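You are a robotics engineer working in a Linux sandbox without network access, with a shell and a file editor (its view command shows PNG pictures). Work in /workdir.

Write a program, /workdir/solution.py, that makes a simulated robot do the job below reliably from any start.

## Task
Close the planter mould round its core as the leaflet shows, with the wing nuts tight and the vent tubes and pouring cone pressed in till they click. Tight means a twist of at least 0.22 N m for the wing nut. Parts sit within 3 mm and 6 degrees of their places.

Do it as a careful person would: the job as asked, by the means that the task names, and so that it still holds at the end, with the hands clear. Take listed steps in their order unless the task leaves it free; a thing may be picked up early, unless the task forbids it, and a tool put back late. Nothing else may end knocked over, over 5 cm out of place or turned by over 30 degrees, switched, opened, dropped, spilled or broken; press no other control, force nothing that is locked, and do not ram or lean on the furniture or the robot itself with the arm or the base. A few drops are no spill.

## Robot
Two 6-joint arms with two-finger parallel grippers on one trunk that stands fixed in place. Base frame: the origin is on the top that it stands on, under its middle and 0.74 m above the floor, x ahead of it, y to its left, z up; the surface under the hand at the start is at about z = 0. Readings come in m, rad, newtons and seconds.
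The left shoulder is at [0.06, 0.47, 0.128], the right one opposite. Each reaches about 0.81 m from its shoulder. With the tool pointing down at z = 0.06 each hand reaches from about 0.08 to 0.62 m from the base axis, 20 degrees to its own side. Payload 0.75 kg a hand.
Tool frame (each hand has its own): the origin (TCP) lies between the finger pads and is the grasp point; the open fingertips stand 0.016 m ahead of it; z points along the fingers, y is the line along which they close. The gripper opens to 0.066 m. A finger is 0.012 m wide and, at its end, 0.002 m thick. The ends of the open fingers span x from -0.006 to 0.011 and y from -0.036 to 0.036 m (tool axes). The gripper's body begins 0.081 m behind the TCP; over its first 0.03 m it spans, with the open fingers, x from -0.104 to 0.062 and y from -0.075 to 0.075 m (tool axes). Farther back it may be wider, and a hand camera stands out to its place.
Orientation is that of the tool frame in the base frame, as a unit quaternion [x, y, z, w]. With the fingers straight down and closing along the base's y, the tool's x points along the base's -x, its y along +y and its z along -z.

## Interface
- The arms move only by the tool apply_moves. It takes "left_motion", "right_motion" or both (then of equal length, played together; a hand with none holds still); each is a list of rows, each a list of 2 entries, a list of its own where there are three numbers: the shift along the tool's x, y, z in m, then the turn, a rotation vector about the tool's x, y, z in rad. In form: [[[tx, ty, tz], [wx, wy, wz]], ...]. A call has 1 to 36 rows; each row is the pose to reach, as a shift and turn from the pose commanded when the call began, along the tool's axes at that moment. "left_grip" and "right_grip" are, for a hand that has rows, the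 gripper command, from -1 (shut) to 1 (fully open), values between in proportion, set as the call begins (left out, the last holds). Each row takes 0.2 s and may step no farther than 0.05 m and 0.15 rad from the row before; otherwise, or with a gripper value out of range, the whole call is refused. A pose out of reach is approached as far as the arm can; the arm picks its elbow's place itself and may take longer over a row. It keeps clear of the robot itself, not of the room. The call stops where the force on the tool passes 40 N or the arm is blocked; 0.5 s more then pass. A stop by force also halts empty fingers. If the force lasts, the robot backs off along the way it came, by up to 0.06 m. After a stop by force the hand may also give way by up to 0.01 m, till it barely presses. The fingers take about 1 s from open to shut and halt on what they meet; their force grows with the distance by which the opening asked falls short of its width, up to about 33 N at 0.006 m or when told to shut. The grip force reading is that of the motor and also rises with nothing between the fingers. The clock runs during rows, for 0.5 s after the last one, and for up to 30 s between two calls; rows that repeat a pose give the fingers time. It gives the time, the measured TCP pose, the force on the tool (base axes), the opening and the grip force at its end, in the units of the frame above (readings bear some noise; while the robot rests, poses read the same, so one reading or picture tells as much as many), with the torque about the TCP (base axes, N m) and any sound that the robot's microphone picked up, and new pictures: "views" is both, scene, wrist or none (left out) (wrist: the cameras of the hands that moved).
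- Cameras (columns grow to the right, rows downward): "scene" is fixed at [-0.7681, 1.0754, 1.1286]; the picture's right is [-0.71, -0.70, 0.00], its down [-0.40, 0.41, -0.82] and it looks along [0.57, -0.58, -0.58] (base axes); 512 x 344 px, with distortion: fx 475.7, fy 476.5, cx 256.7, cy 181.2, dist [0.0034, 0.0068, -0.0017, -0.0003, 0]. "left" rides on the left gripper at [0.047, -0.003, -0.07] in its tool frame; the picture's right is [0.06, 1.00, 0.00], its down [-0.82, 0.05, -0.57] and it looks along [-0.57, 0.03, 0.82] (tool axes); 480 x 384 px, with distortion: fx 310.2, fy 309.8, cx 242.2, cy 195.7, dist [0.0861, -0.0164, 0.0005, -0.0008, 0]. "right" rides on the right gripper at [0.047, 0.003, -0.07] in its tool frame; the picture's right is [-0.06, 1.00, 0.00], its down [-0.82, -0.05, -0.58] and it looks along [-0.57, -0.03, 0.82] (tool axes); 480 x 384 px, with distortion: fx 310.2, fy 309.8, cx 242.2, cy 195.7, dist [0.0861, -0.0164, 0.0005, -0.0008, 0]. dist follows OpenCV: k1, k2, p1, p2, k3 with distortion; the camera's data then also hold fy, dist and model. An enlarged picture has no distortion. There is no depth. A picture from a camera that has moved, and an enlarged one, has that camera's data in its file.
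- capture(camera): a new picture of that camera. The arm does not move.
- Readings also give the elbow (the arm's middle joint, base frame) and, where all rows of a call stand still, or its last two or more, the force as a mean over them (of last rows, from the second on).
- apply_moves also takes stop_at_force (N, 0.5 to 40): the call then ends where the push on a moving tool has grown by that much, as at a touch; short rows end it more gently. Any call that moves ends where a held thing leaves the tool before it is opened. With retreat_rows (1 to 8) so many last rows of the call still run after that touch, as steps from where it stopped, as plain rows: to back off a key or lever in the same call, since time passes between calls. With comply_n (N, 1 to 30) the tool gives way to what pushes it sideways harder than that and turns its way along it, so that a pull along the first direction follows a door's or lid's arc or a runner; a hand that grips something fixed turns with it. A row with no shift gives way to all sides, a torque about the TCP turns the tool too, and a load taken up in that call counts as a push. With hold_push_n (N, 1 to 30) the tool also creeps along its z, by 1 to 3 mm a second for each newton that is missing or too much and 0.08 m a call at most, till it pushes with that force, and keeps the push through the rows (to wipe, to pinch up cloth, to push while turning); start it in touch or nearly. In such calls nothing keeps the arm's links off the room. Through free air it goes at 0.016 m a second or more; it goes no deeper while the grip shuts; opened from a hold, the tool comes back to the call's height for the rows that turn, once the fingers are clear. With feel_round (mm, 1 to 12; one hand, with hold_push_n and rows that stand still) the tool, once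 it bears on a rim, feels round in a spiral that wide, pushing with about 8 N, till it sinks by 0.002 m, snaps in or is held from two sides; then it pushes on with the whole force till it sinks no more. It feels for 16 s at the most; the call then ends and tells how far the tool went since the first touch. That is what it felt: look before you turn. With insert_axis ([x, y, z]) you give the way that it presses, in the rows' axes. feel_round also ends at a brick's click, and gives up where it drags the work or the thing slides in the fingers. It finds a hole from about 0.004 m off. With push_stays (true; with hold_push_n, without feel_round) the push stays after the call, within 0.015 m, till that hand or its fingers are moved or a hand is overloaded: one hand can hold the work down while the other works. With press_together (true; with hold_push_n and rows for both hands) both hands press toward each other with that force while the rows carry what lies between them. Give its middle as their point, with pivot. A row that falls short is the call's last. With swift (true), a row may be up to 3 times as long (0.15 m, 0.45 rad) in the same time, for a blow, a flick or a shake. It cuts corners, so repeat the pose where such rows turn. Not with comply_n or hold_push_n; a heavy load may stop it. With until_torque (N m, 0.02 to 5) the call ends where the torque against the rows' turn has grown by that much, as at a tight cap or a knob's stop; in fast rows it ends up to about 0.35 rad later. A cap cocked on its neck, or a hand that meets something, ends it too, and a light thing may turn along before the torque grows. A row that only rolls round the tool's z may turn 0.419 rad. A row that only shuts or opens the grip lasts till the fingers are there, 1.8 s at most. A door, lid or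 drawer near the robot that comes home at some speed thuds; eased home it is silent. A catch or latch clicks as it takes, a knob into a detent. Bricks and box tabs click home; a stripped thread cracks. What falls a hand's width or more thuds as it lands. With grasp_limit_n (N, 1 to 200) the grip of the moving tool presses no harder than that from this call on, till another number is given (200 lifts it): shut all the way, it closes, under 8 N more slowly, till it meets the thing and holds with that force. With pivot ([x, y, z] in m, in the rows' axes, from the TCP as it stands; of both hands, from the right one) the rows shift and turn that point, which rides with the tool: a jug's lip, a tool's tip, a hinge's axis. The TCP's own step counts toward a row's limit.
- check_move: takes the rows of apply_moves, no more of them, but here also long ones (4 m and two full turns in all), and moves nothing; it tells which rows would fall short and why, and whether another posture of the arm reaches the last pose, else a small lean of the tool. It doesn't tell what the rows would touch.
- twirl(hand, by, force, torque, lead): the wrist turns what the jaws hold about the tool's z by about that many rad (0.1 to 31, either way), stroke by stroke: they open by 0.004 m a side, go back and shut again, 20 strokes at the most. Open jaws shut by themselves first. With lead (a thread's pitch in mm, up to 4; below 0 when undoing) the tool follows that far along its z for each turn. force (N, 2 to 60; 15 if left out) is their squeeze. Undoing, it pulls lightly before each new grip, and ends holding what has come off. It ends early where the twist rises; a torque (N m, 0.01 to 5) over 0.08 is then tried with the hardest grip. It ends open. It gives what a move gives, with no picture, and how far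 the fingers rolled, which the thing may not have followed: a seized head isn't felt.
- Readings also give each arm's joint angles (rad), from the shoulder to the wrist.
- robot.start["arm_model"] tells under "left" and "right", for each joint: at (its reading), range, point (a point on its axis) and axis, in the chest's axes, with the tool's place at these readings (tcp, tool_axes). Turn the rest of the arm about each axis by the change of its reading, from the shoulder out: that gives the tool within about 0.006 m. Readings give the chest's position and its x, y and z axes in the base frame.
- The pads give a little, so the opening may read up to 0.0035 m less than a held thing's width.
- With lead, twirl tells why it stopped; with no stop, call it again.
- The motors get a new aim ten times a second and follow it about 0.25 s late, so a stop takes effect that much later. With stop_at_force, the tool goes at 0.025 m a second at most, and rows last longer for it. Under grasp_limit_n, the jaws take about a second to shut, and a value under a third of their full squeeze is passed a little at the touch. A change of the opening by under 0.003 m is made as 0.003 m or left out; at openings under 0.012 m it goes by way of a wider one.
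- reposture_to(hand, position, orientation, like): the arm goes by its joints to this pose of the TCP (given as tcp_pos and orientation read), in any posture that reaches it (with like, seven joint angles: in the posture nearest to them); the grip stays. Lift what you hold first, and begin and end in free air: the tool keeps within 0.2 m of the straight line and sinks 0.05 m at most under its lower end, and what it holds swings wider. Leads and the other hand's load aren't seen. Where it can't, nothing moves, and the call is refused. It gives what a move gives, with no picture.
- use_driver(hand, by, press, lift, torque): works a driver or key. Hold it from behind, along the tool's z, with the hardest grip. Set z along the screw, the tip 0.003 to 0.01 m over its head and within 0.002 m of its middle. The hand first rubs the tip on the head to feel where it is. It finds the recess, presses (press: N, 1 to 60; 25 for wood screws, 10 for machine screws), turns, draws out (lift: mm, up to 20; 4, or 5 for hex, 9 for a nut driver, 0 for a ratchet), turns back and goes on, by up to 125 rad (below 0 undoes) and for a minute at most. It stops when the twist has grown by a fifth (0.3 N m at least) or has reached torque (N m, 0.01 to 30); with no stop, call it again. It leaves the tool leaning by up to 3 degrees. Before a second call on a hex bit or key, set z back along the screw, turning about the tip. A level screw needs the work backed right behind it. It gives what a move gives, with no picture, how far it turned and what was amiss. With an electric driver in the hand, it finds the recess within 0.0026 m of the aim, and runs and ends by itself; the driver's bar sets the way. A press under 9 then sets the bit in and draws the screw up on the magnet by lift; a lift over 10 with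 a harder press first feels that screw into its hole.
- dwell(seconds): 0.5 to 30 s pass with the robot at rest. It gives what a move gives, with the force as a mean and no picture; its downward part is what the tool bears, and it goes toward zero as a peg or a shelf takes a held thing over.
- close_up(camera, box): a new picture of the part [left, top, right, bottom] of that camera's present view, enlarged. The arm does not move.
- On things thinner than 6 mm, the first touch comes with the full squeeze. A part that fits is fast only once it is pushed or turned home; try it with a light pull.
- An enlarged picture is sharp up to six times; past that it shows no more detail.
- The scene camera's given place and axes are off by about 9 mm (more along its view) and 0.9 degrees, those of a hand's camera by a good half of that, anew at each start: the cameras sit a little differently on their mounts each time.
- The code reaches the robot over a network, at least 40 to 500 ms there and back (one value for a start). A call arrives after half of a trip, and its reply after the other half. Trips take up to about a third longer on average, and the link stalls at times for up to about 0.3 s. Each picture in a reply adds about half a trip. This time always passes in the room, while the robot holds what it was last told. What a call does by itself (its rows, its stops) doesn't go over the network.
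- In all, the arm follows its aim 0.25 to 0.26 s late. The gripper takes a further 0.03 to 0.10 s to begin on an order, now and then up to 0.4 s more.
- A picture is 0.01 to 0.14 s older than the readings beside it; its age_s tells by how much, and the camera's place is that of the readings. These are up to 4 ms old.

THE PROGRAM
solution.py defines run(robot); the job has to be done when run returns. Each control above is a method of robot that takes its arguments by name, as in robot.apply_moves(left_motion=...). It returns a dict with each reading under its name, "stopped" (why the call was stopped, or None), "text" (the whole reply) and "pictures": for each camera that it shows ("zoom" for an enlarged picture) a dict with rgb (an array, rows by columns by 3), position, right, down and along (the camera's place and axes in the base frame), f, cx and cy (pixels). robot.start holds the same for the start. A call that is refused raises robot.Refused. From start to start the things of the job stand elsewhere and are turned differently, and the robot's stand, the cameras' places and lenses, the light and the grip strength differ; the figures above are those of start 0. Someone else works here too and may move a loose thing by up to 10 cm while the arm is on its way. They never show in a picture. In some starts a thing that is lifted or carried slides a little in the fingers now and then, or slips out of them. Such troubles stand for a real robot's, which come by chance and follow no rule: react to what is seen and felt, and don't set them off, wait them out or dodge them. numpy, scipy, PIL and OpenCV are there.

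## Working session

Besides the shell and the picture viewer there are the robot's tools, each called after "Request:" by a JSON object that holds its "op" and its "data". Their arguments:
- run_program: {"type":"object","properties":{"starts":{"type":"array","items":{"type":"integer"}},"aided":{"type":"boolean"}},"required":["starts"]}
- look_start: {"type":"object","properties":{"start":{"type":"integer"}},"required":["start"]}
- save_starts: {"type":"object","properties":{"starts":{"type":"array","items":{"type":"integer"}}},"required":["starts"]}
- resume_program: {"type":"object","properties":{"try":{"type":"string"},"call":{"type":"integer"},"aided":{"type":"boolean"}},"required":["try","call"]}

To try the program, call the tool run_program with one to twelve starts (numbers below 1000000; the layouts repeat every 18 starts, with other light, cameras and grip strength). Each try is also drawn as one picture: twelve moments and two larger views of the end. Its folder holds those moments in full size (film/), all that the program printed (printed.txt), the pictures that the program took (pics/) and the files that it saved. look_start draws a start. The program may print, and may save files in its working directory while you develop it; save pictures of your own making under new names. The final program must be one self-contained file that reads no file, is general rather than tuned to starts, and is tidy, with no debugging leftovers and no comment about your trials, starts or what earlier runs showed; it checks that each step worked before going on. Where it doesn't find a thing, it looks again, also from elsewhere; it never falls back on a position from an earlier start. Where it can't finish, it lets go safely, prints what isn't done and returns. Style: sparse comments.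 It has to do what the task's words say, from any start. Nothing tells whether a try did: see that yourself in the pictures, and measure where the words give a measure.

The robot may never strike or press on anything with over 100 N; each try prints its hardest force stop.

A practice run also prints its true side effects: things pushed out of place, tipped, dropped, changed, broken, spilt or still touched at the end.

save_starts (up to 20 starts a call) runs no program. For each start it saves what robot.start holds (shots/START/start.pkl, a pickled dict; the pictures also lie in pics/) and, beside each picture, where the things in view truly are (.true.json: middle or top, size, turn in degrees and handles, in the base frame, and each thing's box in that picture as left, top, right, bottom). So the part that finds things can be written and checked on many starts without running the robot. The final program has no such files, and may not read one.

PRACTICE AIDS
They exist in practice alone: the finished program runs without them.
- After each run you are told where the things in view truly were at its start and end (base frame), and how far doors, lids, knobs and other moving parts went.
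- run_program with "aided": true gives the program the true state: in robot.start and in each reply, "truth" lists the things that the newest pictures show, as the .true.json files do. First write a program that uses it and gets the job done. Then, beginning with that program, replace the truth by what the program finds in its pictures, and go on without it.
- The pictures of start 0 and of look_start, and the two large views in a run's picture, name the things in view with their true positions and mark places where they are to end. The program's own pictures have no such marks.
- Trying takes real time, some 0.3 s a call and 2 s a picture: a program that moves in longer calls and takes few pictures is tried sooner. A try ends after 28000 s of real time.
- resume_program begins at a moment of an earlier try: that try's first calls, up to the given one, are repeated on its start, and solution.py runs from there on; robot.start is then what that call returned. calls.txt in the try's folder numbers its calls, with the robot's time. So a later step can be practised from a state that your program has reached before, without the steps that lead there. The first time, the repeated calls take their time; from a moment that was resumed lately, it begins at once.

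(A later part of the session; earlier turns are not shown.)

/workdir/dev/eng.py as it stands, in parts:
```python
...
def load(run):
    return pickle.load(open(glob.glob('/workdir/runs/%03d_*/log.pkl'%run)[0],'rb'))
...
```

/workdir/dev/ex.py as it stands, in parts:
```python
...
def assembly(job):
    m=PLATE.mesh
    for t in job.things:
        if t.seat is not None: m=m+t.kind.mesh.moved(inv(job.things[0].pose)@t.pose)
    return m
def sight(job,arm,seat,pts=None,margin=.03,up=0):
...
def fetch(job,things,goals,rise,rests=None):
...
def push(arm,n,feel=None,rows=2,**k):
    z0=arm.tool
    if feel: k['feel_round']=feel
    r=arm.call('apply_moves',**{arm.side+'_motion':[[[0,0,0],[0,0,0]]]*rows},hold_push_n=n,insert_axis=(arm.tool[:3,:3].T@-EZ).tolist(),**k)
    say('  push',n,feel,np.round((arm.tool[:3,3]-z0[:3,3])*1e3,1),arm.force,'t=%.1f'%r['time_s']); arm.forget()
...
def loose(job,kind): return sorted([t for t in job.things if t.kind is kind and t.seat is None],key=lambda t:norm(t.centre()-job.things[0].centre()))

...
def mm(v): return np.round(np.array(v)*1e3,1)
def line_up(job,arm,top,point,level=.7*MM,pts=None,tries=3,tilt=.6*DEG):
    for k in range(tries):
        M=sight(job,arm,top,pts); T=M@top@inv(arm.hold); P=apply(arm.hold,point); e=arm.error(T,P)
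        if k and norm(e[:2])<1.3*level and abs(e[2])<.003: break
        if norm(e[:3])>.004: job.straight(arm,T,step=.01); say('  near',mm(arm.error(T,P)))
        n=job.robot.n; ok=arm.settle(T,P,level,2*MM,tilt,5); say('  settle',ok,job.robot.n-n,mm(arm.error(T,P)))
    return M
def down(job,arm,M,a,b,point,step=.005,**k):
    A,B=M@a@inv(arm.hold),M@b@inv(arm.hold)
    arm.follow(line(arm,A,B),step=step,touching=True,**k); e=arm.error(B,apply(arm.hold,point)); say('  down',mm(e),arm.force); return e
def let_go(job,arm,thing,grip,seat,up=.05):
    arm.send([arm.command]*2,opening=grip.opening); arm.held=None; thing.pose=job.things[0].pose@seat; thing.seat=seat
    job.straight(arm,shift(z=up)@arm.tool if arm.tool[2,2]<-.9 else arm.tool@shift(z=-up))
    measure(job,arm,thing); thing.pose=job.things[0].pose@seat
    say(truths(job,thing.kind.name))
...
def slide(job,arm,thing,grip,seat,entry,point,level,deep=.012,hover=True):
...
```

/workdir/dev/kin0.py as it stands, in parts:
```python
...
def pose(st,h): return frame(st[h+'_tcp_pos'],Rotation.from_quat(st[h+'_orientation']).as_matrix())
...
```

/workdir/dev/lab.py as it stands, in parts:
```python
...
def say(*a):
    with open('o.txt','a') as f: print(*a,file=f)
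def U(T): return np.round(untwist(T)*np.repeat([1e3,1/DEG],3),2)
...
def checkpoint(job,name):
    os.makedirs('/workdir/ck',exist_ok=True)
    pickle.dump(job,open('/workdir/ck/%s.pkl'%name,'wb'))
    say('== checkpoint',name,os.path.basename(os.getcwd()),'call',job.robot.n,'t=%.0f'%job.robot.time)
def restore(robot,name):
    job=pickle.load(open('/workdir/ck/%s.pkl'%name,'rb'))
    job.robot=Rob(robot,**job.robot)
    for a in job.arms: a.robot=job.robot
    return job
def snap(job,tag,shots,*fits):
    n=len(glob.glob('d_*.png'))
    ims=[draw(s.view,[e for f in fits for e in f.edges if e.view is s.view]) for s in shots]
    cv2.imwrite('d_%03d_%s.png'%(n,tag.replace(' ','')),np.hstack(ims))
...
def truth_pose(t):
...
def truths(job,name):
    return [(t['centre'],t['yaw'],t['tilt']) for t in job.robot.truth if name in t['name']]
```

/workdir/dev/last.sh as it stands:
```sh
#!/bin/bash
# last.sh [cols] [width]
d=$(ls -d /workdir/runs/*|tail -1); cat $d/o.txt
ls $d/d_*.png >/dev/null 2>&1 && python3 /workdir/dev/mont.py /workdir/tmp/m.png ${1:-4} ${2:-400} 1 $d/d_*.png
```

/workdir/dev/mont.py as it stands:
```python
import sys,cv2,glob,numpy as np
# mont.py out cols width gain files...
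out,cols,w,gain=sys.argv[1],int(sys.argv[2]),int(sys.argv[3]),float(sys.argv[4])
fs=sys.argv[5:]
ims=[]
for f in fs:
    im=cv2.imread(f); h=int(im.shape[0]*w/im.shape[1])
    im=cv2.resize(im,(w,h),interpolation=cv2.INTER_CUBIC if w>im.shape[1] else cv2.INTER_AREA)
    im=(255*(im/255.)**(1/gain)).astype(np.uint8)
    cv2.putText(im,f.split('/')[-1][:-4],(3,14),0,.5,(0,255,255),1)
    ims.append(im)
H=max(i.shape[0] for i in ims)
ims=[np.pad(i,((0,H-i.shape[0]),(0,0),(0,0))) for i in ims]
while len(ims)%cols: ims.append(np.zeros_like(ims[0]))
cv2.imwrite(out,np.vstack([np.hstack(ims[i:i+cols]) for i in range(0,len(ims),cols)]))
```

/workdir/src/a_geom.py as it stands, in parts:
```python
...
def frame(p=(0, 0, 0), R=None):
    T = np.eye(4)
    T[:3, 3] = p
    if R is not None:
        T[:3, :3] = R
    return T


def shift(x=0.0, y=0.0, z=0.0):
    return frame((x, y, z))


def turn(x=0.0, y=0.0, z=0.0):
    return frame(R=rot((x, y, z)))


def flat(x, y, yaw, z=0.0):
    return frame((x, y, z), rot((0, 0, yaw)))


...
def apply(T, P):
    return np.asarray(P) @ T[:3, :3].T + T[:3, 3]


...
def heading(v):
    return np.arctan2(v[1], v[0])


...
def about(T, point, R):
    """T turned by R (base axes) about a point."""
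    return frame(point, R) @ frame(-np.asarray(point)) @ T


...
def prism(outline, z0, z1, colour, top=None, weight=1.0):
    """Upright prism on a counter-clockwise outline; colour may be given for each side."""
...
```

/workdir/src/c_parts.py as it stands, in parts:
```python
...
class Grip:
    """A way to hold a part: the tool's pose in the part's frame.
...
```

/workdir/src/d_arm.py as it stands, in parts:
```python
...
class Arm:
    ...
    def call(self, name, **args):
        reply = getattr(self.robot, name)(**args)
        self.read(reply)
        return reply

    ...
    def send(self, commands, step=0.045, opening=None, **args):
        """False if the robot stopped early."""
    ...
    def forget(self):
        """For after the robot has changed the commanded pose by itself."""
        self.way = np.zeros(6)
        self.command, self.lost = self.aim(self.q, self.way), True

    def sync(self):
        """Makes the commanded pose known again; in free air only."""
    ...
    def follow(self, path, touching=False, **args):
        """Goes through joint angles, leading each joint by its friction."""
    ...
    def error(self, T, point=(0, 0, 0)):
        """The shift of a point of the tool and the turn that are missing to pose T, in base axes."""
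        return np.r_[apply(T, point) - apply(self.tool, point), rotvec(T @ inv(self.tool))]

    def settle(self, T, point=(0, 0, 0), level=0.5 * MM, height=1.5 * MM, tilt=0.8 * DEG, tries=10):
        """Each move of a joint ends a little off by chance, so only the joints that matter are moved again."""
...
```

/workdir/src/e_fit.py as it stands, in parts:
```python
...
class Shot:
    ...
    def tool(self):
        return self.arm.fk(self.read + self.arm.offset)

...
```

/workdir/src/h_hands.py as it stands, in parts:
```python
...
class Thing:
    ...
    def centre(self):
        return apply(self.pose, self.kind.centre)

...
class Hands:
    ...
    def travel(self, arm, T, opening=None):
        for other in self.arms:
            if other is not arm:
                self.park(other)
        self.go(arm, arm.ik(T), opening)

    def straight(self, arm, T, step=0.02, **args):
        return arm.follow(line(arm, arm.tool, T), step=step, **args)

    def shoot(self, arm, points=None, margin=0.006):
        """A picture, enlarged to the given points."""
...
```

```bash
cd /workdir; cat > solution.py <<'E'
import sys; sys.path.insert(0,'/workdir/dev')
from ex import *
@guarded
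def run(robot,box):
    job=restore(robot,'c3in_14'); box.append(job)
    plate=job.things[0]; P=(0,0,0)
    seat=turn(z=90*DEG)@shift(x=.0823,z=.018); up=lambda z:seat@shift(z=z)
    thing,arm,grip,goal=fetch(job,loose(job,CLIP),[plate.pose@up(.028)],.08)
    job.travel(arm,plate.pose@up(.103)@inv(arm.hold))
    M=line_up(job,arm,up(.093),P,.7*MM,tries=2)
    e=down(job,arm,M,up(.093),up(.077),P)
    if e[2]<-.004: push(arm,10,4)
    else: down(job,arm,M,up(.077),up(.028),P,.012)
    let_go(job,arm,thing,grip,seat)
    checkpoint(job,'c4_14')
    thing,arm,grip,goal=fetch(job,loose(job,LID),[plate.pose@turn(z=a*DEG)@shift(z=.1081) for a in (0,90,180,270)],.04)
    slide(job,arm,thing,grip,inv(plate.pose)@goal,.0183,(0,0,0),1*MM)
    job.things+=[Thing(*truth_pose(dict(name=n,centre=c,yaw=y))) for n,c,y in [('wing nut',(.501,-.233,0),-31),('vent tube',(.49,-.059,0),48)]]
    job.fixtures.append((prism(box_(20,110),0,25,WOOD),shift(.39,-.22)))
    checkpoint(job,'lid_14')
    seats=[turn(z=(45+90*k)*DEG)@shift(x=.094,z=.121)@turn(z=a*DEG) for k in range(4) for a in range(0,360,20)]
    thing,arm,grip,goal=fetch(job,loose(job,NUT),[plate.pose@s for s in seats],.03,[shift(z=.009)@turn(x=np.pi/2)@shift(z=-.0115)])
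    seat=inv(plate.pose)@goal
    job.travel(arm,plate.pose@up(.02)@inv(arm.hold))
    M=line_up(job,arm,up(.008),P,.7*MM,tries=2)
    job.seat=seat; job.grip=grip
    checkpoint(job,'n1_14')
import eng; box_=eng.box
E
```

```text
(no output)
```

Request:
{"op": "resume_program", "data": {"try": "028_start14", "call": 268, "aided": true}}

```text
start 14: the program ran to its end; ended at 537 s after 63 calls; force stops 0; side effects: pm nut0 is still touched; picture: runs/029_start14/film.png
truly, at the start (base frame, m): mould plate middle [0.31, 0.008, 0.063], turned -90.0 degrees; mould core middle [0.5, 0.069, 0.035], turned 166.0 degrees; mould quarter middle [0.344, 0.511, 0.045], turned 125.0 degrees; flange clip middle [0.247, 0.384, 0.047], turned 90.0 degrees; mould quarter middle [0.335, 0.284, 0.045], turned 125.0 degrees; flange clip middle [0.299, 0.384, 0.047], turned 90.0 degrees; mould quarter middle [0.445, 0.174, 0.045], turned -114.0 degrees; flange clip middle [0.351, 0.384, 0.047], turned 90.0 degrees; mould quarter middle [0.525, 0.322, 0.045], turned 26.0 degrees; flange clip middle [0.403, 0.384, 0.047], turned 90.0 degrees; mould lid middle [0.265, -0.198, 0.015], turned -94.0 degrees; wing nut middle [0.22, -0.31, 0.009], turned 176.0 degrees; vent tube middle [0.438, 0.05, 0.007], turned 73.0 degrees; wing nut middle [0.419, -0.5, 0.009], turned 51.0 degrees; vent tube middle [0.319, -0.477, 0.007], turned 73.0 degrees; wing nut middle [0.263, -0.47, 0.009], turned -113.0 degrees
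truly, at the end (base frame, m): mould plate middle [0.31, 0.008, 0.063], turned -90.0 degrees; mould core middle [0.31, 0.008, 0.058], turned 174.0 degrees; mould quarter middle [0.267, 0.051, 0.063], turned 135.0 degrees; flange clip middle [0.393, 0.009, 0.06], turned 1.0 degrees; mould quarter middle [0.352, 0.051, 0.063], turned 45.0 degrees; flange clip middle [0.31, -0.075, 0.06], turned -90.0 degrees; mould quarter middle [0.267, -0.035, 0.063], turned -135.0 degrees; flange clip middle [0.227, 0.008, 0.06], turned -180.0 degrees; mould quarter middle [0.353, -0.035, 0.063], turned -45.0 degrees; flange clip middle [0.309, 0.091, 0.06], turned 91.0 degrees; mould lid middle [0.31, 0.009, 0.123], turned -90.0 degrees; wing nut middle [0.377, -0.057, 0.143], turned -164.0 degrees; vent tube middle [0.438, 0.05, 0.007], turned 73.0 degrees; wing nut middle [0.419, -0.5, 0.009], turned 51.0 degrees; vent tube middle [0.319, -0.477, 0.007], turned 73.0 degrees; wing nut middle [0.263, -0.47, 0.009], turned -113.0 degrees
```

```bash
cd /workdir; dev/last.sh 4 480
```

```text
  direct [np.float64(1.0)] 0.1s
clip left grip [-8.  0. 82.] [ 0.5  -0.   -0.87] 0.5 goal [ 0.  82.3 46.   0.  -0.  90. ]
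  refit clip q=0.79 n=220 [ 0.86 -0.29 -0.71  0.22 -0.12  0.05]
  at [-1.23  0.83 -0.26 -0.09  0.03  0.03]
  at [-1.23  0.83 -0.26 -0.09  0.03  0.03]
  gap 0.0208 24.7
  held [-0.85  0.07 -0.28  0.42  1.18  0.63] 0.71 199.0
  plate [-0.64  0.49  0.04  0.08  0.    0.01] 0.59 162 part vs seat [-0.23  0.67 10.33  0.68 -1.15 -0.69]
  near [-1.1  0.2 -1.8  8.   2.9 -4.1]
  settle False 5 [-0.9  0.6 -1.6  3.2 -7.1 -0.8]
  held [-0.06 -0.03  0.21  1.41  2.58  0.72] 0.71 204.0
  plate [-0.8   0.8   0.14  0.12  0.06  0.02] 0.56 155 part vs seat [ 4.05  2.    1.98  1.43 -2.21  0.12]
  near [-2.7 -1.2  0.1 -2.5  1.8 -2.9]
  settle False 5 [-1.  -0.2 -3.  11.6 -2.  -1.7]
  down [ -4.4   1.6 -12.1  16.6  24.5   2. ] [ 3.3 -6.1 15.9]
   [292 apply_moves] stopped in row 2 (left hand): it sank and bears again, or is held from two sides; the commanded pose is now the measured one the left tool went since the first touch: [0.0113, 0.0016, -0.0251] | stopped in row 2 (left hand): it sank and bears again, or is held from two sides; the commanded pose is now the measured one
  push 10 4 [ 11.2   1.8 -25. ] [-3.7  8.5 -3.5] t=479.6
  placed [ 0.58  0.79 -0.37 -0.16 -0.44  1.04] 0.7 0.65
[([0.393, 0.009, 0.06], 1.0, 0), ([0.31, -0.075, 0.06], -90.0, 0), ([0.227, 0.008, 0.06], -180.0, 0), ([0.309, 0.091, 0.06], 91.0, 0)]
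== checkpoint c4_14 029_start14 call 295 t=482
  direct [np.float64(0.4)] 0.2s
lid right grip [ 5.  1. 29.] [-0.25 -0.04 -0.97] 0.2 goal [  0.   -0.  108.1   0.    0.   -0. ]
  refit lid q=0.76 n=220 [ 1.19  1.   -0.75  0.05  0.21 -0.27]
  at [-0.46 -1.8   2.02  0.22 -0.13  0.15]
  at [ 0.06 -0.45  0.32 -0.6   0.22  0.7 ]
  gap 0.0313 25.0
  held [-0.71 -0.16  0.57  0.5  -0.12 -1.25] 0.72 220.0
  plate [ 0.  0.  0.  0.  0. -0.] 0.0 0 part vs seat [ 3.64 -2.58 15.67  0.08  0.1   1.49]
  near [-0.   1.6  3.3 11.4 -0.2  5.5]
  settle False 5 [ 0.1 -0.   1.1  7.  -0.6 -3.4]
  held [-0.06  0.03  0.07  0.04  0.21 -0.12] 0.72 220.0
  plate [ 0.  0.  0.  0.  0. -0.] 0.0 0 part vs seat [-0.08  0.88 -1.22 -0.19 -0.16  0.32]
  down [-0.7  1.2 -0.2  7.6  2.8 -0. ] [0.9 1.6 0.8]
  down [ 1.1 -0.2 -2.6 -2.  -1.8 -0.6] [6.1 8.3 7.9]
  placed [-0.14  0.04  0.02 -0.28  0.14  0.12] 0.7 0.69
[([0.31, 0.009, 0.123], -90.0, 0)]
== checkpoint lid_14 029_start14 call 319 t=519
  direct [np.float64(0.3), np.float64(0.2), np.float64(1.6), np.float64(0.3)] 0.3s
wing nut right grip [ 0. 11. 15.] [-0.   -0.97 -0.26] 0 goal [ 66.47  66.47 121.    -0.    -0.   -75.  ]
  refit wing nut q=0.69 n=220 [ 1.35  0.51  0.03  0.13 -0.    0.17]
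  at [ 0.89  0.36 -1.23 -0.36 -0.04 -0.24]
  at [ 0.89  0.36 -1.23 -0.36 -0.04 -0.24]
  gap 0.0389 24.9
  held [ 0.42 -0.33 -0.63  0.2   1.03  0.07] 0.8 220.0
  plate [-0.23 -0.97 -1.08 -0.05 -0.06  0.21] 0.72 260 part vs seat [-0.46  3.5  13.78 -1.04  0.22 -0.48]
  near [-1.1  0.9 -0.1 -5.   3.2  1.6]
  settle True 3 [-0.3 -0.3 -1.2 -5.4 -4.8 -4.5]
  held [ 0.11  0.08 -0.19  0.22 -0.09  0.  ] 0.8 220.0
  plate [-0.36 -0.5  -0.52  0.04 -0.01  0.29] 0.69 266 part vs seat [-0.89  0.15  1.83 -0.32 -0.25  0.37]
== checkpoint n1_14 029_start14 call 331 t=537
calls 331 sim 537 wall 91 in calls 87 cpu 5
```

View /workdir/tmp/m.png

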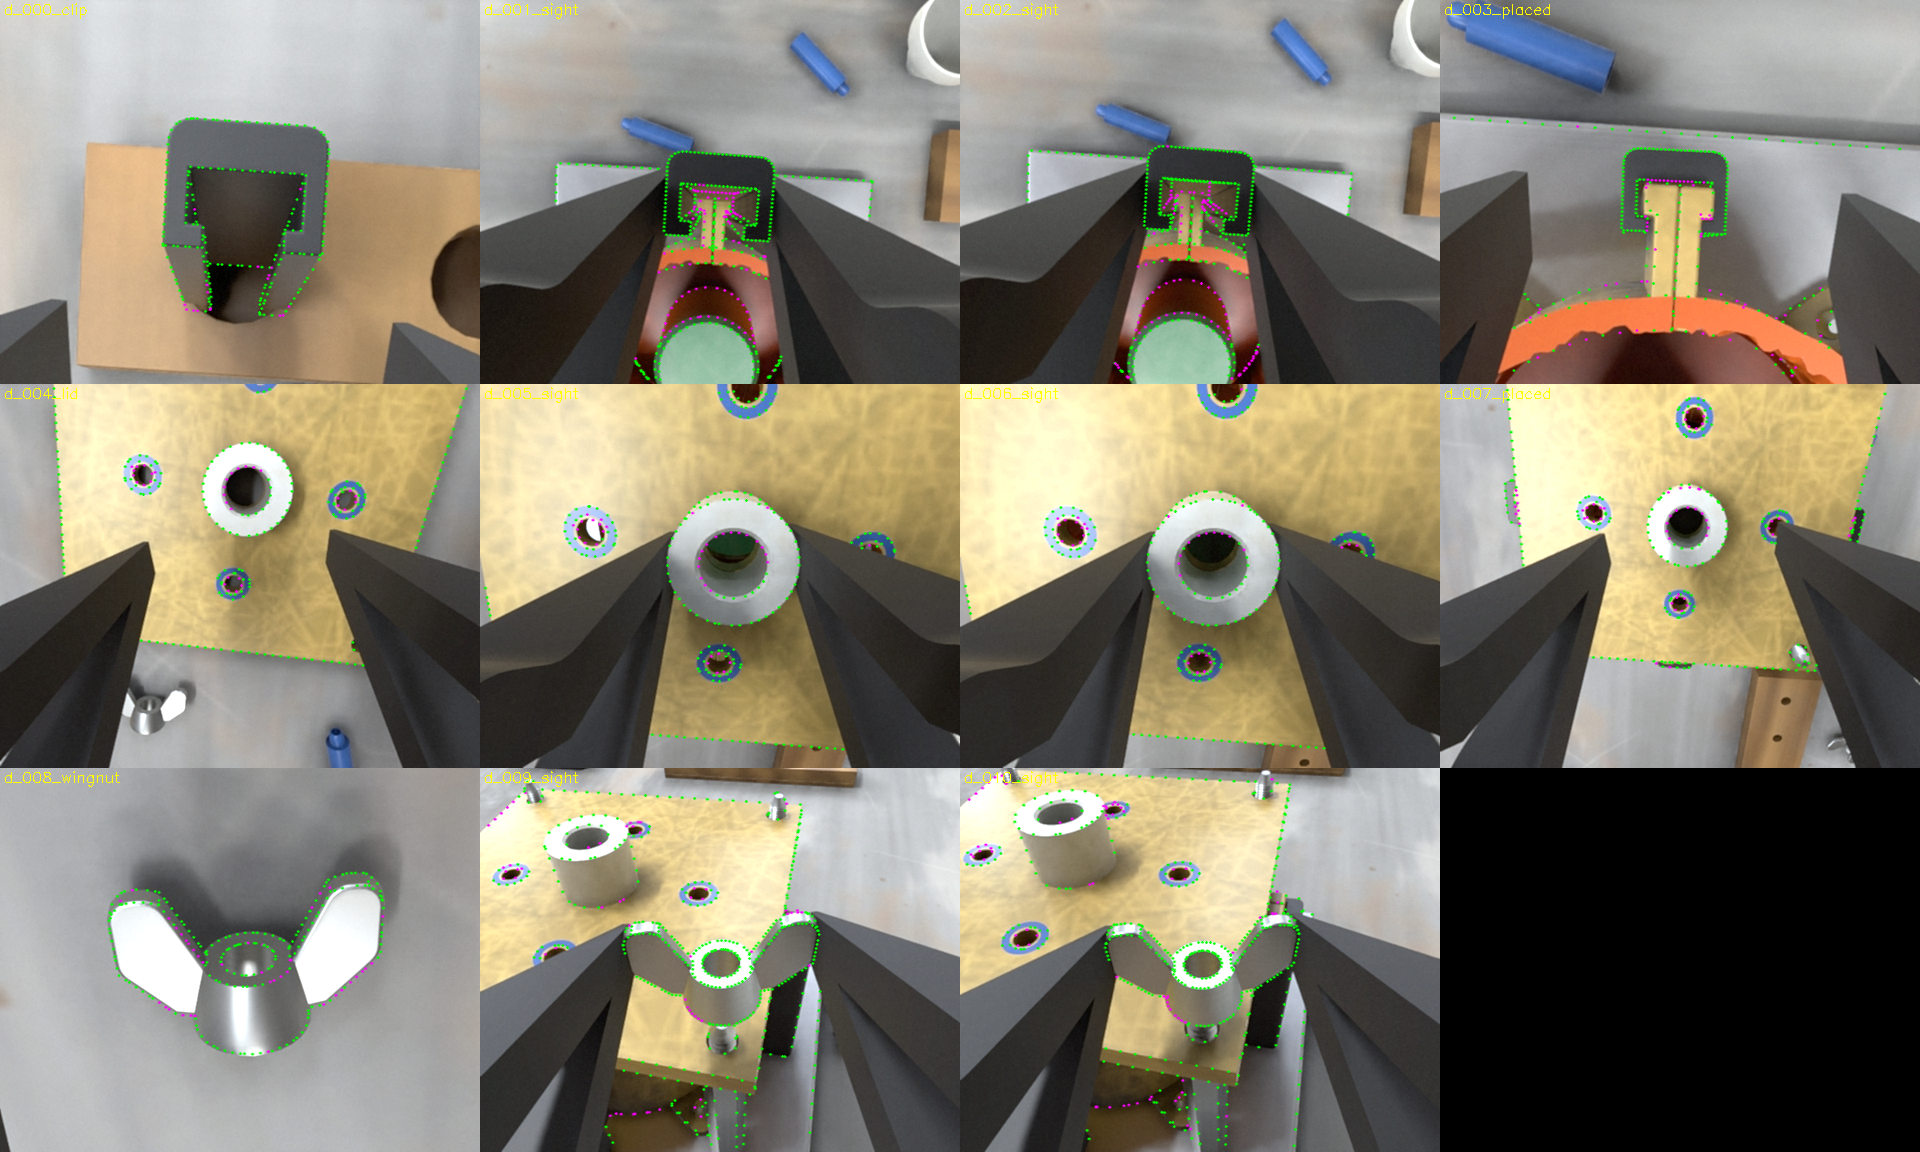

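```bash
cd /workdir; cat >> dev/ex.py <<'E'
def nut_look(job,arm,thing,guess,err=2*MM):
    plate=job.things[0]; s=job.shoot(arm,apply(plate.pose@guess,NUT.points),.035); seat=thing.seat; thing.seat=None
    g=Fit(assembly(job),plate.pose,[s],frame(plate.centre()),(1.5,1.5,1,.3,.3,.3),2*MM,[(NUT.mesh,plate.pose@guess)],300)
    f=Fit(NUT.mesh,g.pose@guess,[s],g.pose@guess,(1,1,3,4,4,10),err,[(assembly(job),g.pose)])
    thing.seat=seat; rel=inv(g.pose)@f.pose
    say('  nut',U(rel),round(f.quality,2),round(g.quality,2),truths(job,'nut')[:1]); snap(job,'nut',[s],f,g)
    return g.pose,rel
E
cat > solution.py <<'E'
import sys; sys.path.insert(0,'/workdir/dev')
from ex import *
@guarded
def run(robot,box):
    job=restore(robot,'n1_14'); box.append(job)
    plate=job.things[0]; P=(0,0,0); arm=job.arms[1]; thing=arm.held
    seat=job.seat; up=lambda z:seat@shift(z=z)
    M=sight(job,arm,up(.008))
    down(job,arm,M,up(.008),up(-.002),P,.003)
    sight(job,arm,seat); say(truths(job,'nut'))
    down(job,arm,M,up(-.002),up(-.007),P,.003)
    sight(job,arm,seat); say(truths(job,'nut'))
    down(job,arm,M,up(-.007),up(-.002),P,.003)
    arm.send([arm.command]*2,opening=.05); arm.held=None; thing.pose=plate.pose@seat
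    job.straight(arm,arm.tool@shift(z=-.035))
    M,rel=nut_look(job,arm,thing,seat)
    thing.pose=plate.pose@rel; job.rel=rel
    g=[Grip((0,0,15),y,0,39.6,7,5) for y in (0,180)]
    say([np.round(arm.ik(thing.pose@x.pose),2) for x in g])
    g=min(g,key=lambda x:abs(arm.ik(thing.pose@x.pose)[5])); job.grip=g
    job.travel(arm,thing.pose@g.pose@shift(z=-.03),g.opening)
    M,rel=nut_look(job,arm,thing,rel)
    T=M@flat(*seat[:2,3],heading(rel[:,0]),rel[2,3])@g.pose@shift(.0025)
    job.straight(arm,T,.01); arm.settle(T,(0,0,.01),.7*MM,1.5*MM,.6*DEG,4)
    say(mm(arm.error(T))); job.rel=rel; job.nut=thing
    checkpoint(job,'n2_14')
    for k in range(3):
        r=arm.call('twirl',hand=arm.side,by=6.3,force=15,torque=.3,lead=1.25)
        say(r['time_s'],mm(arm.error(T)),arm.force,arm.torque,arm.gap); job.shoot(arm); say(truths(job,'nut'))
E
```

```text
(no output)
```

Request:
{"op": "resume_program", "data": {"try": "029_start14", "call": 331, "aided": true}}

```text
start 14: the program ran to its end; ended at 636 s after 23 calls; force stops 0; side effects: none; picture: runs/030_start14/film.png
truly, at the start (base frame, m): mould plate middle [0.31, 0.008, 0.063], turned -90.0 degrees; mould core middle [0.5, 0.069, 0.035], turned 166.0 degrees; mould quarter middle [0.344, 0.511, 0.045], turned 125.0 degrees; flange clip middle [0.247, 0.384, 0.047], turned 90.0 degrees; mould quarter middle [0.335, 0.284, 0.045], turned 125.0 degrees; flange clip middle [0.299, 0.384, 0.047], turned 90.0 degrees; mould quarter middle [0.445, 0.174, 0.045], turned -114.0 degrees; flange clip middle [0.351, 0.384, 0.047], turned 90.0 degrees; mould quarter middle [0.525, 0.322, 0.045], turned 26.0 degrees; flange clip middle [0.403, 0.384, 0.047], turned 90.0 degrees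; mould lid middle [0.265, -0.198, 0.015], turned -94.0 degrees; wing nut middle [0.22, -0.31, 0.009], turned 176.0 degrees; vent tube middle [0.438, 0.05, 0.007], turned 73.0 degrees; wing nut middle [0.419, -0.5, 0.009], turned 51.0 degrees; vent tube middle [0.319, -0.477, 0.007], turned 73.0 degrees; wing nut middle [0.263, -0.47, 0.009], turned -113.0 degrees
truly, at the end (base frame, m): mould plate middle [0.31, 0.008, 0.063], turned -90.0 degrees; mould core middle [0.311, 0.008, 0.058], turned 174.0 degrees; flange clip middle [0.311, -0.075, 0.06], turned -90.0 degrees; mould quarter middle [0.267, -0.035, 0.063], turned -135.0 degrees; flange clip middle [0.228, 0.008, 0.06], turned -180.0 degrees; mould quarter middle [0.353, -0.035, 0.063], turned -45.0 degrees; mould lid middle [0.31, 0.009, 0.123], turned -90.0 degrees; wing nut middle [0.377, -0.058, 0.135], turned 34.0 degrees; wing nut middle [0.419, -0.5, 0.009], turned 51.0 degrees; vent tube middle [0.319, -0.477, 0.007], turned 73.0 degrees; wing nut middle [0.263, -0.47, 0.009], turned -113.0 degrees; vent tube middle [0.49, -0.059, 0.007], turned 48.0 degrees; wing nut middle [0.501, -0.233, 0.009], turned -31.0 degrees; vent tube middle [0.33, -0.348, 0.007], turned 107.0 degrees; pouring cone middle [0.497, -0.126, 0.028], turned 87.0 degrees; vent block middle [0.42, -0.282, 0.011], turned -90.0 degrees
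```

```bash
cd /workdir; dev/last.sh 3 480
```

```text
  held [ 0.01 -0.05 -0.02 -0.03  0.05  0.  ] 0.81 220.0
  plate [-0.29 -0.73 -0.84  0.02 -0.01  0.28] 0.69 269 part vs seat [-1.16  0.17  2.58 -0.33 -0.17  0.29]
  down [ 0.4  0.3 -5.1 -9.8  1.2 -4.8] [-0.4 -4.7  7.3]
  held [ 0.29 -0.01 -0.27 -0.13 -2.16  0.18] 0.81 220.0
  plate [-0.46 -0.78 -0.77  0.04 -0.01  0.32] 0.68 238 part vs seat [-0.43  1.07  3.56  1.53  0.04  0.02]
[([0.377, -0.058, 0.136], -164.0, 3), ([0.419, -0.5, 0.009], 51.0, 90), ([0.263, -0.47, 0.009], -113.0, 90)]
  down [  0.3   0.6  -9.1 -20.1   3.3  -6.2] [-4.1 -8.7 10.8]
  held [-0.09 -0.05 -0.15 -0.13 -0.02 -0.1 ] 0.79 220.0
  plate [-0.4  -0.74 -0.79  0.04 -0.01  0.32] 0.66 253 part vs seat [-0.28  0.91  2.47 -1.12  0.56  0.19]
[([0.377, -0.058, 0.135], -164.0, 0), ([0.419, -0.5, 0.009], 51.0, 90), ([0.263, -0.47, 0.009], -113.0, 90)]
  down [  0.5   0.8  -3.8 -17.   -5.9  -1.2] [-2.6 -4.6  9.1]
  nut [ 66.44  66.72 122.93  -1.35   1.4  -75.69] 0.71 0.61 [([0.377, -0.058, 0.135], -164.0, 0)]
[array([ 0.91,  0.6 ,  0.95,  0.02,  1.57, -0.91]), array([0.9 , 0.58, 0.98, 0.02, 1.56, 2.22])]
  nut [ 66.97  66.91 122.94   0.02   1.42 -74.9 ] 0.76 0.73 [([0.377, -0.058, 0.135], -164.0, 0)]
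[ 1.5 -0.   2.4 -2.  -9.8  2.7]
== checkpoint n2_14 030_start14 call 348 t=560
   [349 twirl] the grip shut on nothing fingers rolled: 3.491 | strokes: 2 | stopped: the grip shut on nothing
581.2 [   -0.7    -0.6     1.5    11.8    -6.9 -2375.4] [4.2 5.5 1.7] [-0.09  0.11 -0.02] 0.0165
[([0.377, -0.058, 0.135], 31.0, 0), ([0.419, -0.5, 0.009], 51.0, 90), ([0.263, -0.47, 0.009], -113.0, 90)]
   [351 twirl] the force on the tool changed by as much as was asked; the commanded pose is now the measured one stopped: the force on the tool changed by as much as was asked; the commanded pose is now the measured one | fingers rolled: 0.035 | strokes: 2
631.2 [   -0.6     0.7   -47.4    -7.2   -22.7 -2296.2] [-2.2 -3.7 -4.6] [ 0.1  -0.15  0.06] 0.0659
[([0.377, -0.058, 0.135], 34.0, 0), ([0.419, -0.5, 0.009], 51.0, 90), ([0.263, -0.47, 0.009], -113.0, 90)]
   [353 twirl] the jaws are shut, and hold nothing fingers rolled: 0.0 | strokes: 0 | stopped: the jaws are shut, and hold nothing
635.7 [   -1.7     0.5   -48.     -0.6   -18.3 -2293.5] [5.9 7.1 2.7] [0.06 0.01 0.01] 0.0
[([0.377, -0.058, 0.135], 34.0, 0), ([0.419, -0.5, 0.009], 51.0, 90), ([0.263, -0.47, 0.009], -113.0, 90)]
calls 354 sim 636 wall 108 in calls 106 cpu 2
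```

View /workdir/tmp/m.png

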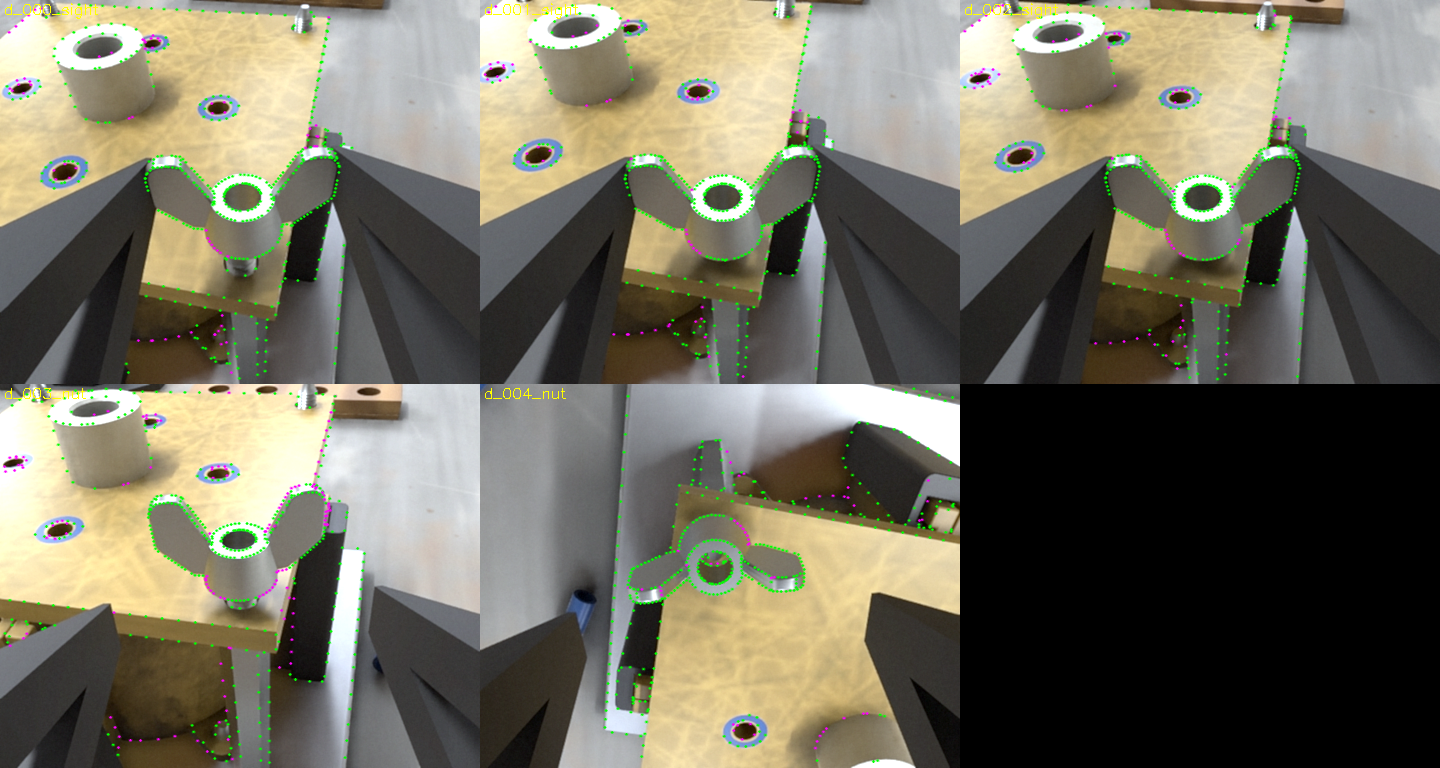

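```bash
cd /workdir; ls runs/030_start14/pics; python3 dev/mont.py tmp/m2.png 3 480 1 $(ls runs/030_start14/pics/*.png | tail -3)
```

```text
381_zoom.json
381_zoom.png
382_zoom.json
382_zoom.png
384_zoom.json
384_zoom.png
386_zoom.json
386_zoom.png
390_zoom.json
390_zoom.png
393_zoom.json
393_zoom.png
401_zoom.json
401_zoom.png
404_zoom.json
404_zoom.png
406_zoom.json
406_zoom.png
```

View /workdir/tmp/m2.png

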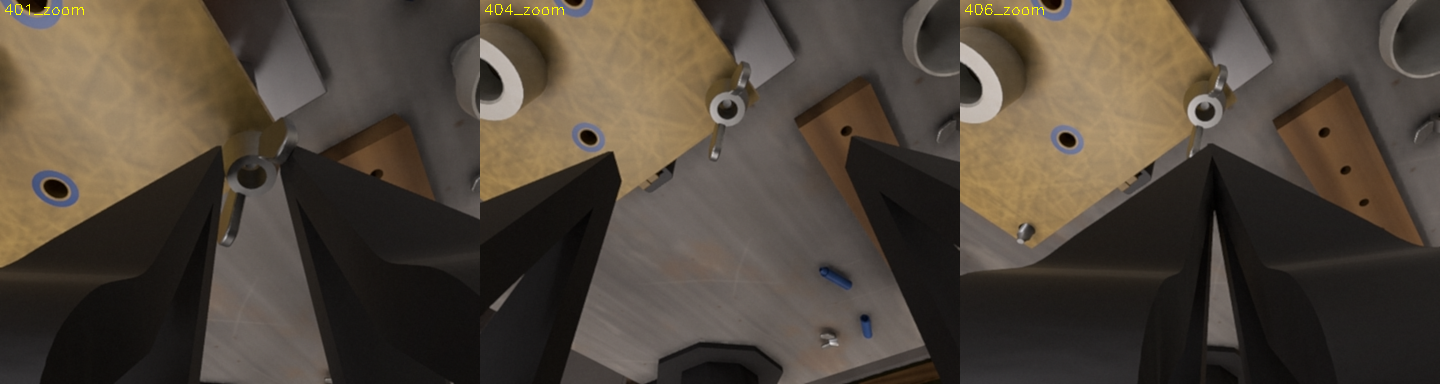

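```bash
cd /workdir; python3 -c "
import pickle; s=pickle.load(open('shots/14/start.pkl','rb')); print(s['arm_model']['right']['range'])"; cat > solution.py <<'E'
import sys; sys.path.insert(0,'/workdir/dev')
from ex import *
def roll(arm,by,step,wait=0,opening=None,**k):
    n=int(abs(by)/step)+1; side=arm.side
    rows=[[[0,0,0],[0,0,0]]]*wait+[[[0,0,0],[0,0,by*(i+1)/n]] for i in range(n)]
    if opening is not None: k[side+'_grip']=2*opening/OPEN-1
    r=arm.call('apply_moves',**{side+'_motion':rows},**k)
    if r['stopped']: arm.forget()
    else: arm.command=arm.command+[0,0,0,0,0,by]
    return r
@guarded
def run(robot,box):
    job=restore(robot,'n2_14'); box.append(job)
    plate=job.things[0]; arm=job.arms[1]; thing=job.nut; rel=job.rel; T0=arm.tool
    for k in range(14):
        arm.send([arm.command]*2,opening=0); g=arm.gap; q0=arm.q[5]
        r=roll(arm,np.pi-.002,.3 if k<3 else .15,until_torque=.15)
        say(k,'t=%.0f'%r['time_s'],'gap',g,arm.gap,'q5 %.3f %.3f'%(q0,arm.q[5]),mm(arm.tool[:3,3]-T0[:3,3]),arm.force,arm.torque)
        if r['stopped']: break
        arm.send([arm.command]*2,opening=.05)
        rel=rel@turn(z=-(arm.q[5]-q0))
        roll(arm,-np.pi+.002,.4)
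        M,rel=nut_look(job,arm,thing,rel,1.5*MM)
        if k%3==2: job.straight(arm,shift(z=rel[2,3]-job.rel[2,3]-.001)@T0)
    job.shoot(arm); say(truths(job,'nut')[:1])
    checkpoint(job,'n3_14')
    for k in range(10):
        r=roll(arm,.04,.05); say('q5 %.3f'%arm.q[5],arm.gap,arm.force,arm.torque)
        if abs(arm.torque[2])>.7: break
    job.shoot(arm); say(truths(job,'nut')[:1])
E
```

```text
[[-3.05433, 3.05433], [-1.81514, 1.22173], [0.0, 0.0], [0.03491, 3.10669], [-3.05433, 3.05433], [-1.8326, 2.19911], [-3.05433, 3.05433]]
```

Request:
{"op": "resume_program", "data": {"try": "030_start14", "call": 348, "aided": true}}

```text
start 14: the program ran to its end; ended at 698 s after 78 calls; force stops 0; side effects: pm nut0 is still touched; picture: runs/031_start14/film.png
truly, at the start (base frame, m): mould plate middle [0.31, 0.008, 0.063], turned -90.0 degrees; mould core middle [0.5, 0.069, 0.035], turned 166.0 degrees; mould quarter middle [0.344, 0.511, 0.045], turned 125.0 degrees; flange clip middle [0.247, 0.384, 0.047], turned 90.0 degrees; mould quarter middle [0.335, 0.284, 0.045], turned 125.0 degrees; flange clip middle [0.299, 0.384, 0.047], turned 90.0 degrees; mould quarter middle [0.445, 0.174, 0.045], turned -114.0 degrees; flange clip middle [0.351, 0.384, 0.047], turned 90.0 degrees; mould quarter middle [0.525, 0.322, 0.045], turned 26.0 degrees; flange clip middle [0.403, 0.384, 0.047], turned 90.0 degrees; mould lid middle [0.265, -0.198, 0.015], turned -94.0 degrees; wing nut middle [0.22, -0.31, 0.009], turned 176.0 degrees; vent tube middle [0.438, 0.05, 0.007], turned 73.0 degrees; wing nut middle [0.419, -0.5, 0.009], turned 51.0 degrees; vent tube middle [0.319, -0.477, 0.007], turned 73.0 degrees; wing nut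 middle [0.263, -0.47, 0.009], turned -113.0 degrees
truly, at the end (base frame, m): mould plate middle [0.31, 0.008, 0.063], turned -90.0 degrees; flange clip middle [0.393, 0.009, 0.06], turned 1.0 degrees; mould quarter middle [0.352, 0.051, 0.063], turned 45.0 degrees; flange clip middle [0.31, -0.075, 0.06], turned -90.0 degrees; mould quarter middle [0.267, -0.035, 0.063], turned -135.0 degrees; flange clip middle [0.227, 0.008, 0.06], turned -180.0 degrees; mould quarter middle [0.352, -0.035, 0.063], turned -45.0 degrees; mould lid middle [0.309, 0.009, 0.123], turned -90.0 degrees; wing nut middle [0.376, -0.059, 0.128], turned 174.0 degrees; vent tube middle [0.438, 0.05, 0.007], turned 73.0 degrees; wing nut middle [0.419, -0.5, 0.009], turned 51.0 degrees; vent tube middle [0.319, -0.477, 0.007], turned 73.0 degrees; wing nut middle [0.263, -0.47, 0.009], turned -113.0 degrees; vent tube middle [0.49, -0.059, 0.007], turned 48.0 degrees; wing nut middle [0.501, -0.233, 0.009], turned -31.0 degrees; vent tube middle [0.33, -0.348, 0.007], turned 107.0 degrees
```

```bash
cd /workdir; dev/last.sh 5 380
```

```text
0 t=565 gap 0.0389 0.0389 q5 -0.919 2.214 [ 1.6 -0.6 -0.7] [-2.  -3.9 -0.5] [0.03 0.11 0.16]
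  nut [ 67.09  66.85 122.54   1.18  -0.14 104.19] 0.81 0.68 [([0.377, -0.058, 0.134], 15.0, 0)]
1 t=574 gap 0.0389 0.0389 q5 -0.912 2.219 [ 1.4  0.3 -1.9] [5.4 5.4 0.5] [-0.07  0.33  0.12]
  nut [ 67.04  67.03 121.85   0.4    1.32 -75.82] 0.83 0.69 [([0.377, -0.058, 0.134], -165.0, 0)]
2 t=583 gap 0.0389 0.0389 q5 -0.909 2.219 [ 1.3  0.5 -3.2] [ 2.8  3.  -0.3] [-0.18  0.42  0.18]
  nut [ 67.18  66.98 121.36   0.96  -0.64 103.53] 0.82 0.72 [([0.377, -0.058, 0.133], 15.0, 0)]
3 t=594 gap 0.0389 0.0389 q5 -0.921 2.202 [ 1.9 -2.3 -0.5] [10.1 12.   2.3] [-0.13 -0.07  0.12]
  nut [ 67.16  66.95 120.87   0.63   1.58 -76.39] 0.84 0.7 [([0.377, -0.058, 0.133], -165.0, 0)]
4 t=605 gap 0.0389 0.0389 q5 -0.920 2.205 [ 1.6 -1.   0. ] [ 0.9 -0.9 -0.1] [-0.03 -0.18  0.14]
  nut [ 67.2   67.05 120.2    1.21  -0.75 104.23] 0.83 0.72 [([0.377, -0.058, 0.132], 15.0, 0)]
5 t=616 gap 0.0389 0.0389 q5 -0.919 2.209 [ 1.6 -0.8  1.3] [2.5 1.1 0.2] [-0.2  -0.01  0.17]
  nut [ 67.27  66.93 119.77   0.16   1.1  -75.44] 0.81 0.71 [([0.377, -0.058, 0.131], -165.0, 0)]
6 t=628 gap 0.0389 0.0389 q5 -0.917 2.207 [ 2.  -1.7 -3.3] [ -6.4 -10.8  -0.1] [ 0.19 -0.28  0.14]
  nut [ 67.17  66.96 118.95   1.09  -0.05 103.45] 0.8 0.69 [([0.377, -0.058, 0.131], 14.0, 0)]
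7 t=639 gap 0.0389 0.0389 q5 -0.921 2.205 [ 1.7 -0.3 -7. ] [3.  2.2 2.3] [0.01 0.14 0.12]
  nut [ 67.16  67.06 118.44   0.39   1.09 -78.64] 0.83 0.72 [([0.377, -0.058, 0.13], -168.0, 0)]
8 t=650 gap 0.0389 0.0389 q5 -0.918 2.205 [ 1.4 -0.  -9.6] [-0.3 -3.5  0.9] [-0.2   0.19  0.15]
  nut [ 67.04  66.86 117.5    1.08  -0.95 101.42] 0.83 0.71 [([0.377, -0.058, 0.129], 13.0, 0)]
9 t=662 gap 0.0386 0.0386 q5 -0.922 2.210 [ 1.5 -0.1 -5.6] [ 6.5  6.8 -2.3] [ 0.   -0.01  0.19]
  nut [ 67.21  66.87 116.95   0.49   0.68 -82.22] 0.79 0.72 [([0.377, -0.058, 0.129], -171.0, 0)]
10 t=672 gap 0.0386 0.0386 q5 -0.916 2.207 [ 1.7 -1.5 -1.6] [11.7 13.6  1.6] [-0.11 -0.15  0.15]
  nut [ 67.21  66.88 116.43   1.05  -0.63  98.25] 0.8 0.72 [([0.377, -0.058, 0.128], 9.0, 0)]
11 t=683 gap 0.0386 0.0386 q5 -0.924 2.203 [ 1.5 -1.5 -1.3] [ 9.2  8.3 -0.1] [-0.06 -0.2   0.3 ]
  nut [ 66.94  66.97 115.67   0.27   1.84 -83.92] 0.79 0.71 [([0.376, -0.059, 0.128], -173.0, 0)]
   [414 apply_moves] stopped in row 3 (right hand): the torque grew by the amount asked; the commanded pose is now the measured one stopped in row 3 (right hand): the torque grew by the amount asked; the commanded pose is now the measured one
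12 t=690 gap 0.0386 0.0386 q5 -0.918 -0.763 [ 1.   0.6 -9.4] [0.7 2.  1.7] [ 0.15 -0.08 -0.34]
[([0.376, -0.059, 0.128], -179.0, 0)]
== checkpoint n3_14 031_start14 call 415 t=690
q5 -0.759 0.0386 [-3.9 -6.1 -2.5] [0.08 0.15 0.42]
q5 -0.723 0.0386 [-4.1 -5.9 -3.9] [-0.07 -0.01  0.47]
q5 -0.687 0.0386 [-4.  -7.  -3.4] [ 0.01 -0.09  0.48]
q5 -0.647 0.0389 [-2.8 -4.8 -3.1] [ 0.01 -0.12  0.43]
q5 -0.606 0.0389 [-4.8 -6.7 -2.9] [ 0.02 -0.12  0.46]
q5 -0.567 0.0389 [-4.3 -7.8 -4.1] [ 0.08 -0.14  0.46]
q5 -0.529 0.0389 [-4.3 -8.  -4.9] [ 0.1  -0.09  0.52]
q5 -0.483 0.0389 [-5.6 -7.2 -3.9] [ 0.07 -0.07  0.51]
q5 -0.447 0.0386 [-3.9 -7.4 -3.1] [ 0.09 -0.1   0.48]
q5 -0.405 0.0386 [-3.3 -5.7 -2. ] [ 0.03 -0.08  0.42]
[([0.376, -0.059, 0.128], 174.0, 0)]
calls 426 sim 698 wall 235 in calls 231 cpu 4
```

```bash
cd /workdir; sed -n '/^def roll/,/return r$/p' solution.py >> dev/ex.py; cat > solution.py <<'E'
import sys; sys.path.insert(0,'/workdir/dev')
from ex import *
@guarded
def run(robot,box):
    job=restore(robot,'n3_14'); box.append(job)
    plate=job.things[0]; arm=job.arms[1]; thing=job.nut; rel=job.rel
    arm.send([arm.command]*2,opening=.055)
    job.straight(arm,shift(z=.03)@arm.tool); arm.sync()
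    M,rel=nut_look(job,arm,thing,shift(z=-.007)@rel@turn(z=-15*DEG))
    N=M@flat(*job.seat[:2,3],heading(rel[:,0]),.116)
    g=[Grip((0,0,12),y,0,24,0,5) for y in (70,250)]
    g=min(g,key=lambda x:abs(arm.ik(N@x.pose)[5]+.5)); T=N@g.pose@shift(.001)
    arm.follow([arm.ik(shift(z=.03)@T)],opening=.026); job.straight(arm,T,.01); arm.settle(T,(0,0,.01),.7*MM,1.5*MM,.6*DEG,4)
    job.shoot(arm); T0=arm.tool
    for k in range(30):
        T=about(T,N[:3,3],rot([0,0,-(.1 if k<5 else .05)])); arm.follow([arm.ik(T)],touching=True)
        say('q5 %.3f'%arm.q[5],arm.gap,arm.squeeze,mm(apply(arm.tool,[.0015,0,0])-apply(T0,[.0015,0,0])),arm.force,arm.torque,truths(job,'nut')[:1],truths(job,'plate'))
        if abs(arm.torque[2])>1.6: break
    job.shoot(arm)
E
grep -h "gripper_force" -o runs/0*/printed.txt | wc -l; python3 - <<'E'
import pickle,glob
for f in sorted(glob.glob('/workdir/runs/*/log.pkl')):
    try:
        L=pickle.load(open(f,'rb'))
    except Exception as e: continue
    m=[x[-1].get(h+'_gripper_force',0) for x in L for h in('left','right') if isinstance(x[-1],dict)]
    print(f.split('/')[3],max(m),end='; ')
E
```

```text
4
004_start14 0.1; 005_start14 0.2; 006_start14 0.2; 007_start1 22.8; 007_start14 20.0; 007_start2 25.9; 007_start3 24.2; 007_start4 21.6; 007_start5 20.6; 008_start14 0.1; 009_start14 0.2; 010_start14 0.2; 011_start14 0.2; 013_start14 0.3; 014_start14 0.2; 015_start2 0.2; 015_start3 0.2; 016_start3 0.2; 017_start14 0.3; 018_start14 0.3; 019_start14 0.2; 019_start2 0.5; 019_start3 0.2; 020_start14 0.2; 021_start14 0.2; 022_start14 25.4; 023_start14 25.7; 024_start14 25.6; 025_start14 0.2; 025_start7 0.2; 026_start14 25.6; 027_start14 25.4; 028_start14 25.3; 029_start14 25.6; 030_start14 25.1; 031_start14 25.7; 
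```

Request:
{"op": "resume_program", "data": {"try": "031_start14", "call": 415, "aided": true}}

```text
start 14: the program ran to its end; ended at 728 s after 37 calls; force stops 0; side effects: pm nut0 is still touched; picture: runs/032_start14/film.png
truly, at the start (base frame, m): mould plate middle [0.31, 0.008, 0.063], turned -90.0 degrees; mould core middle [0.5, 0.069, 0.035], turned 166.0 degrees; mould quarter middle [0.344, 0.511, 0.045], turned 125.0 degrees; flange clip middle [0.247, 0.384, 0.047], turned 90.0 degrees; mould quarter middle [0.335, 0.284, 0.045], turned 125.0 degrees; flange clip middle [0.299, 0.384, 0.047], turned 90.0 degrees; mould quarter middle [0.445, 0.174, 0.045], turned -114.0 degrees; flange clip middle [0.351, 0.384, 0.047], turned 90.0 degrees; mould quarter middle [0.525, 0.322, 0.045], turned 26.0 degrees; flange clip middle [0.403, 0.384, 0.047], turned 90.0 degrees; mould lid middle [0.265, -0.198, 0.015], turned -94.0 degrees; wing nut middle [0.22, -0.31, 0.009], turned 176.0 degrees; vent tube middle [0.438, 0.05, 0.007], turned 73.0 degrees; wing nut middle [0.419, -0.5, 0.009], turned 51.0 degrees; vent tube middle [0.319, -0.477, 0.007], turned 73.0 degrees; wing nut middle [0.263, -0.47, 0.009], turned -113.0 degrees
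truly, at the end (base frame, m): mould plate middle [0.31, 0.008, 0.063], turned -90.0 degrees; flange clip middle [0.393, 0.009, 0.06], turned 1.0 degrees; mould quarter middle [0.352, 0.051, 0.063], turned 45.0 degrees; flange clip middle [0.31, -0.075, 0.06], turned -90.0 degrees; mould quarter middle [0.267, -0.035, 0.063], turned -135.0 degrees; flange clip middle [0.227, 0.008, 0.06], turned -180.0 degrees; mould quarter middle [0.352, -0.035, 0.063], turned -45.0 degrees; mould lid middle [0.309, 0.009, 0.123], turned -90.0 degrees; wing nut middle [0.376, -0.059, 0.128], turned 134.0 degrees; vent tube middle [0.438, 0.05, 0.007], turned 73.0 degrees; wing nut middle [0.419, -0.5, 0.009], turned 51.0 degrees; vent tube middle [0.319, -0.477, 0.007], turned 73.0 degrees; wing nut middle [0.263, -0.47, 0.009], turned -113.0 degrees; vent tube middle [0.49, -0.059, 0.007], turned 48.0 degrees; wing nut middle [0.501, -0.233, 0.009], turned -31.0 degrees; vent tube middle [0.33, -0.348, 0.007], turned 107.0 degrees
```

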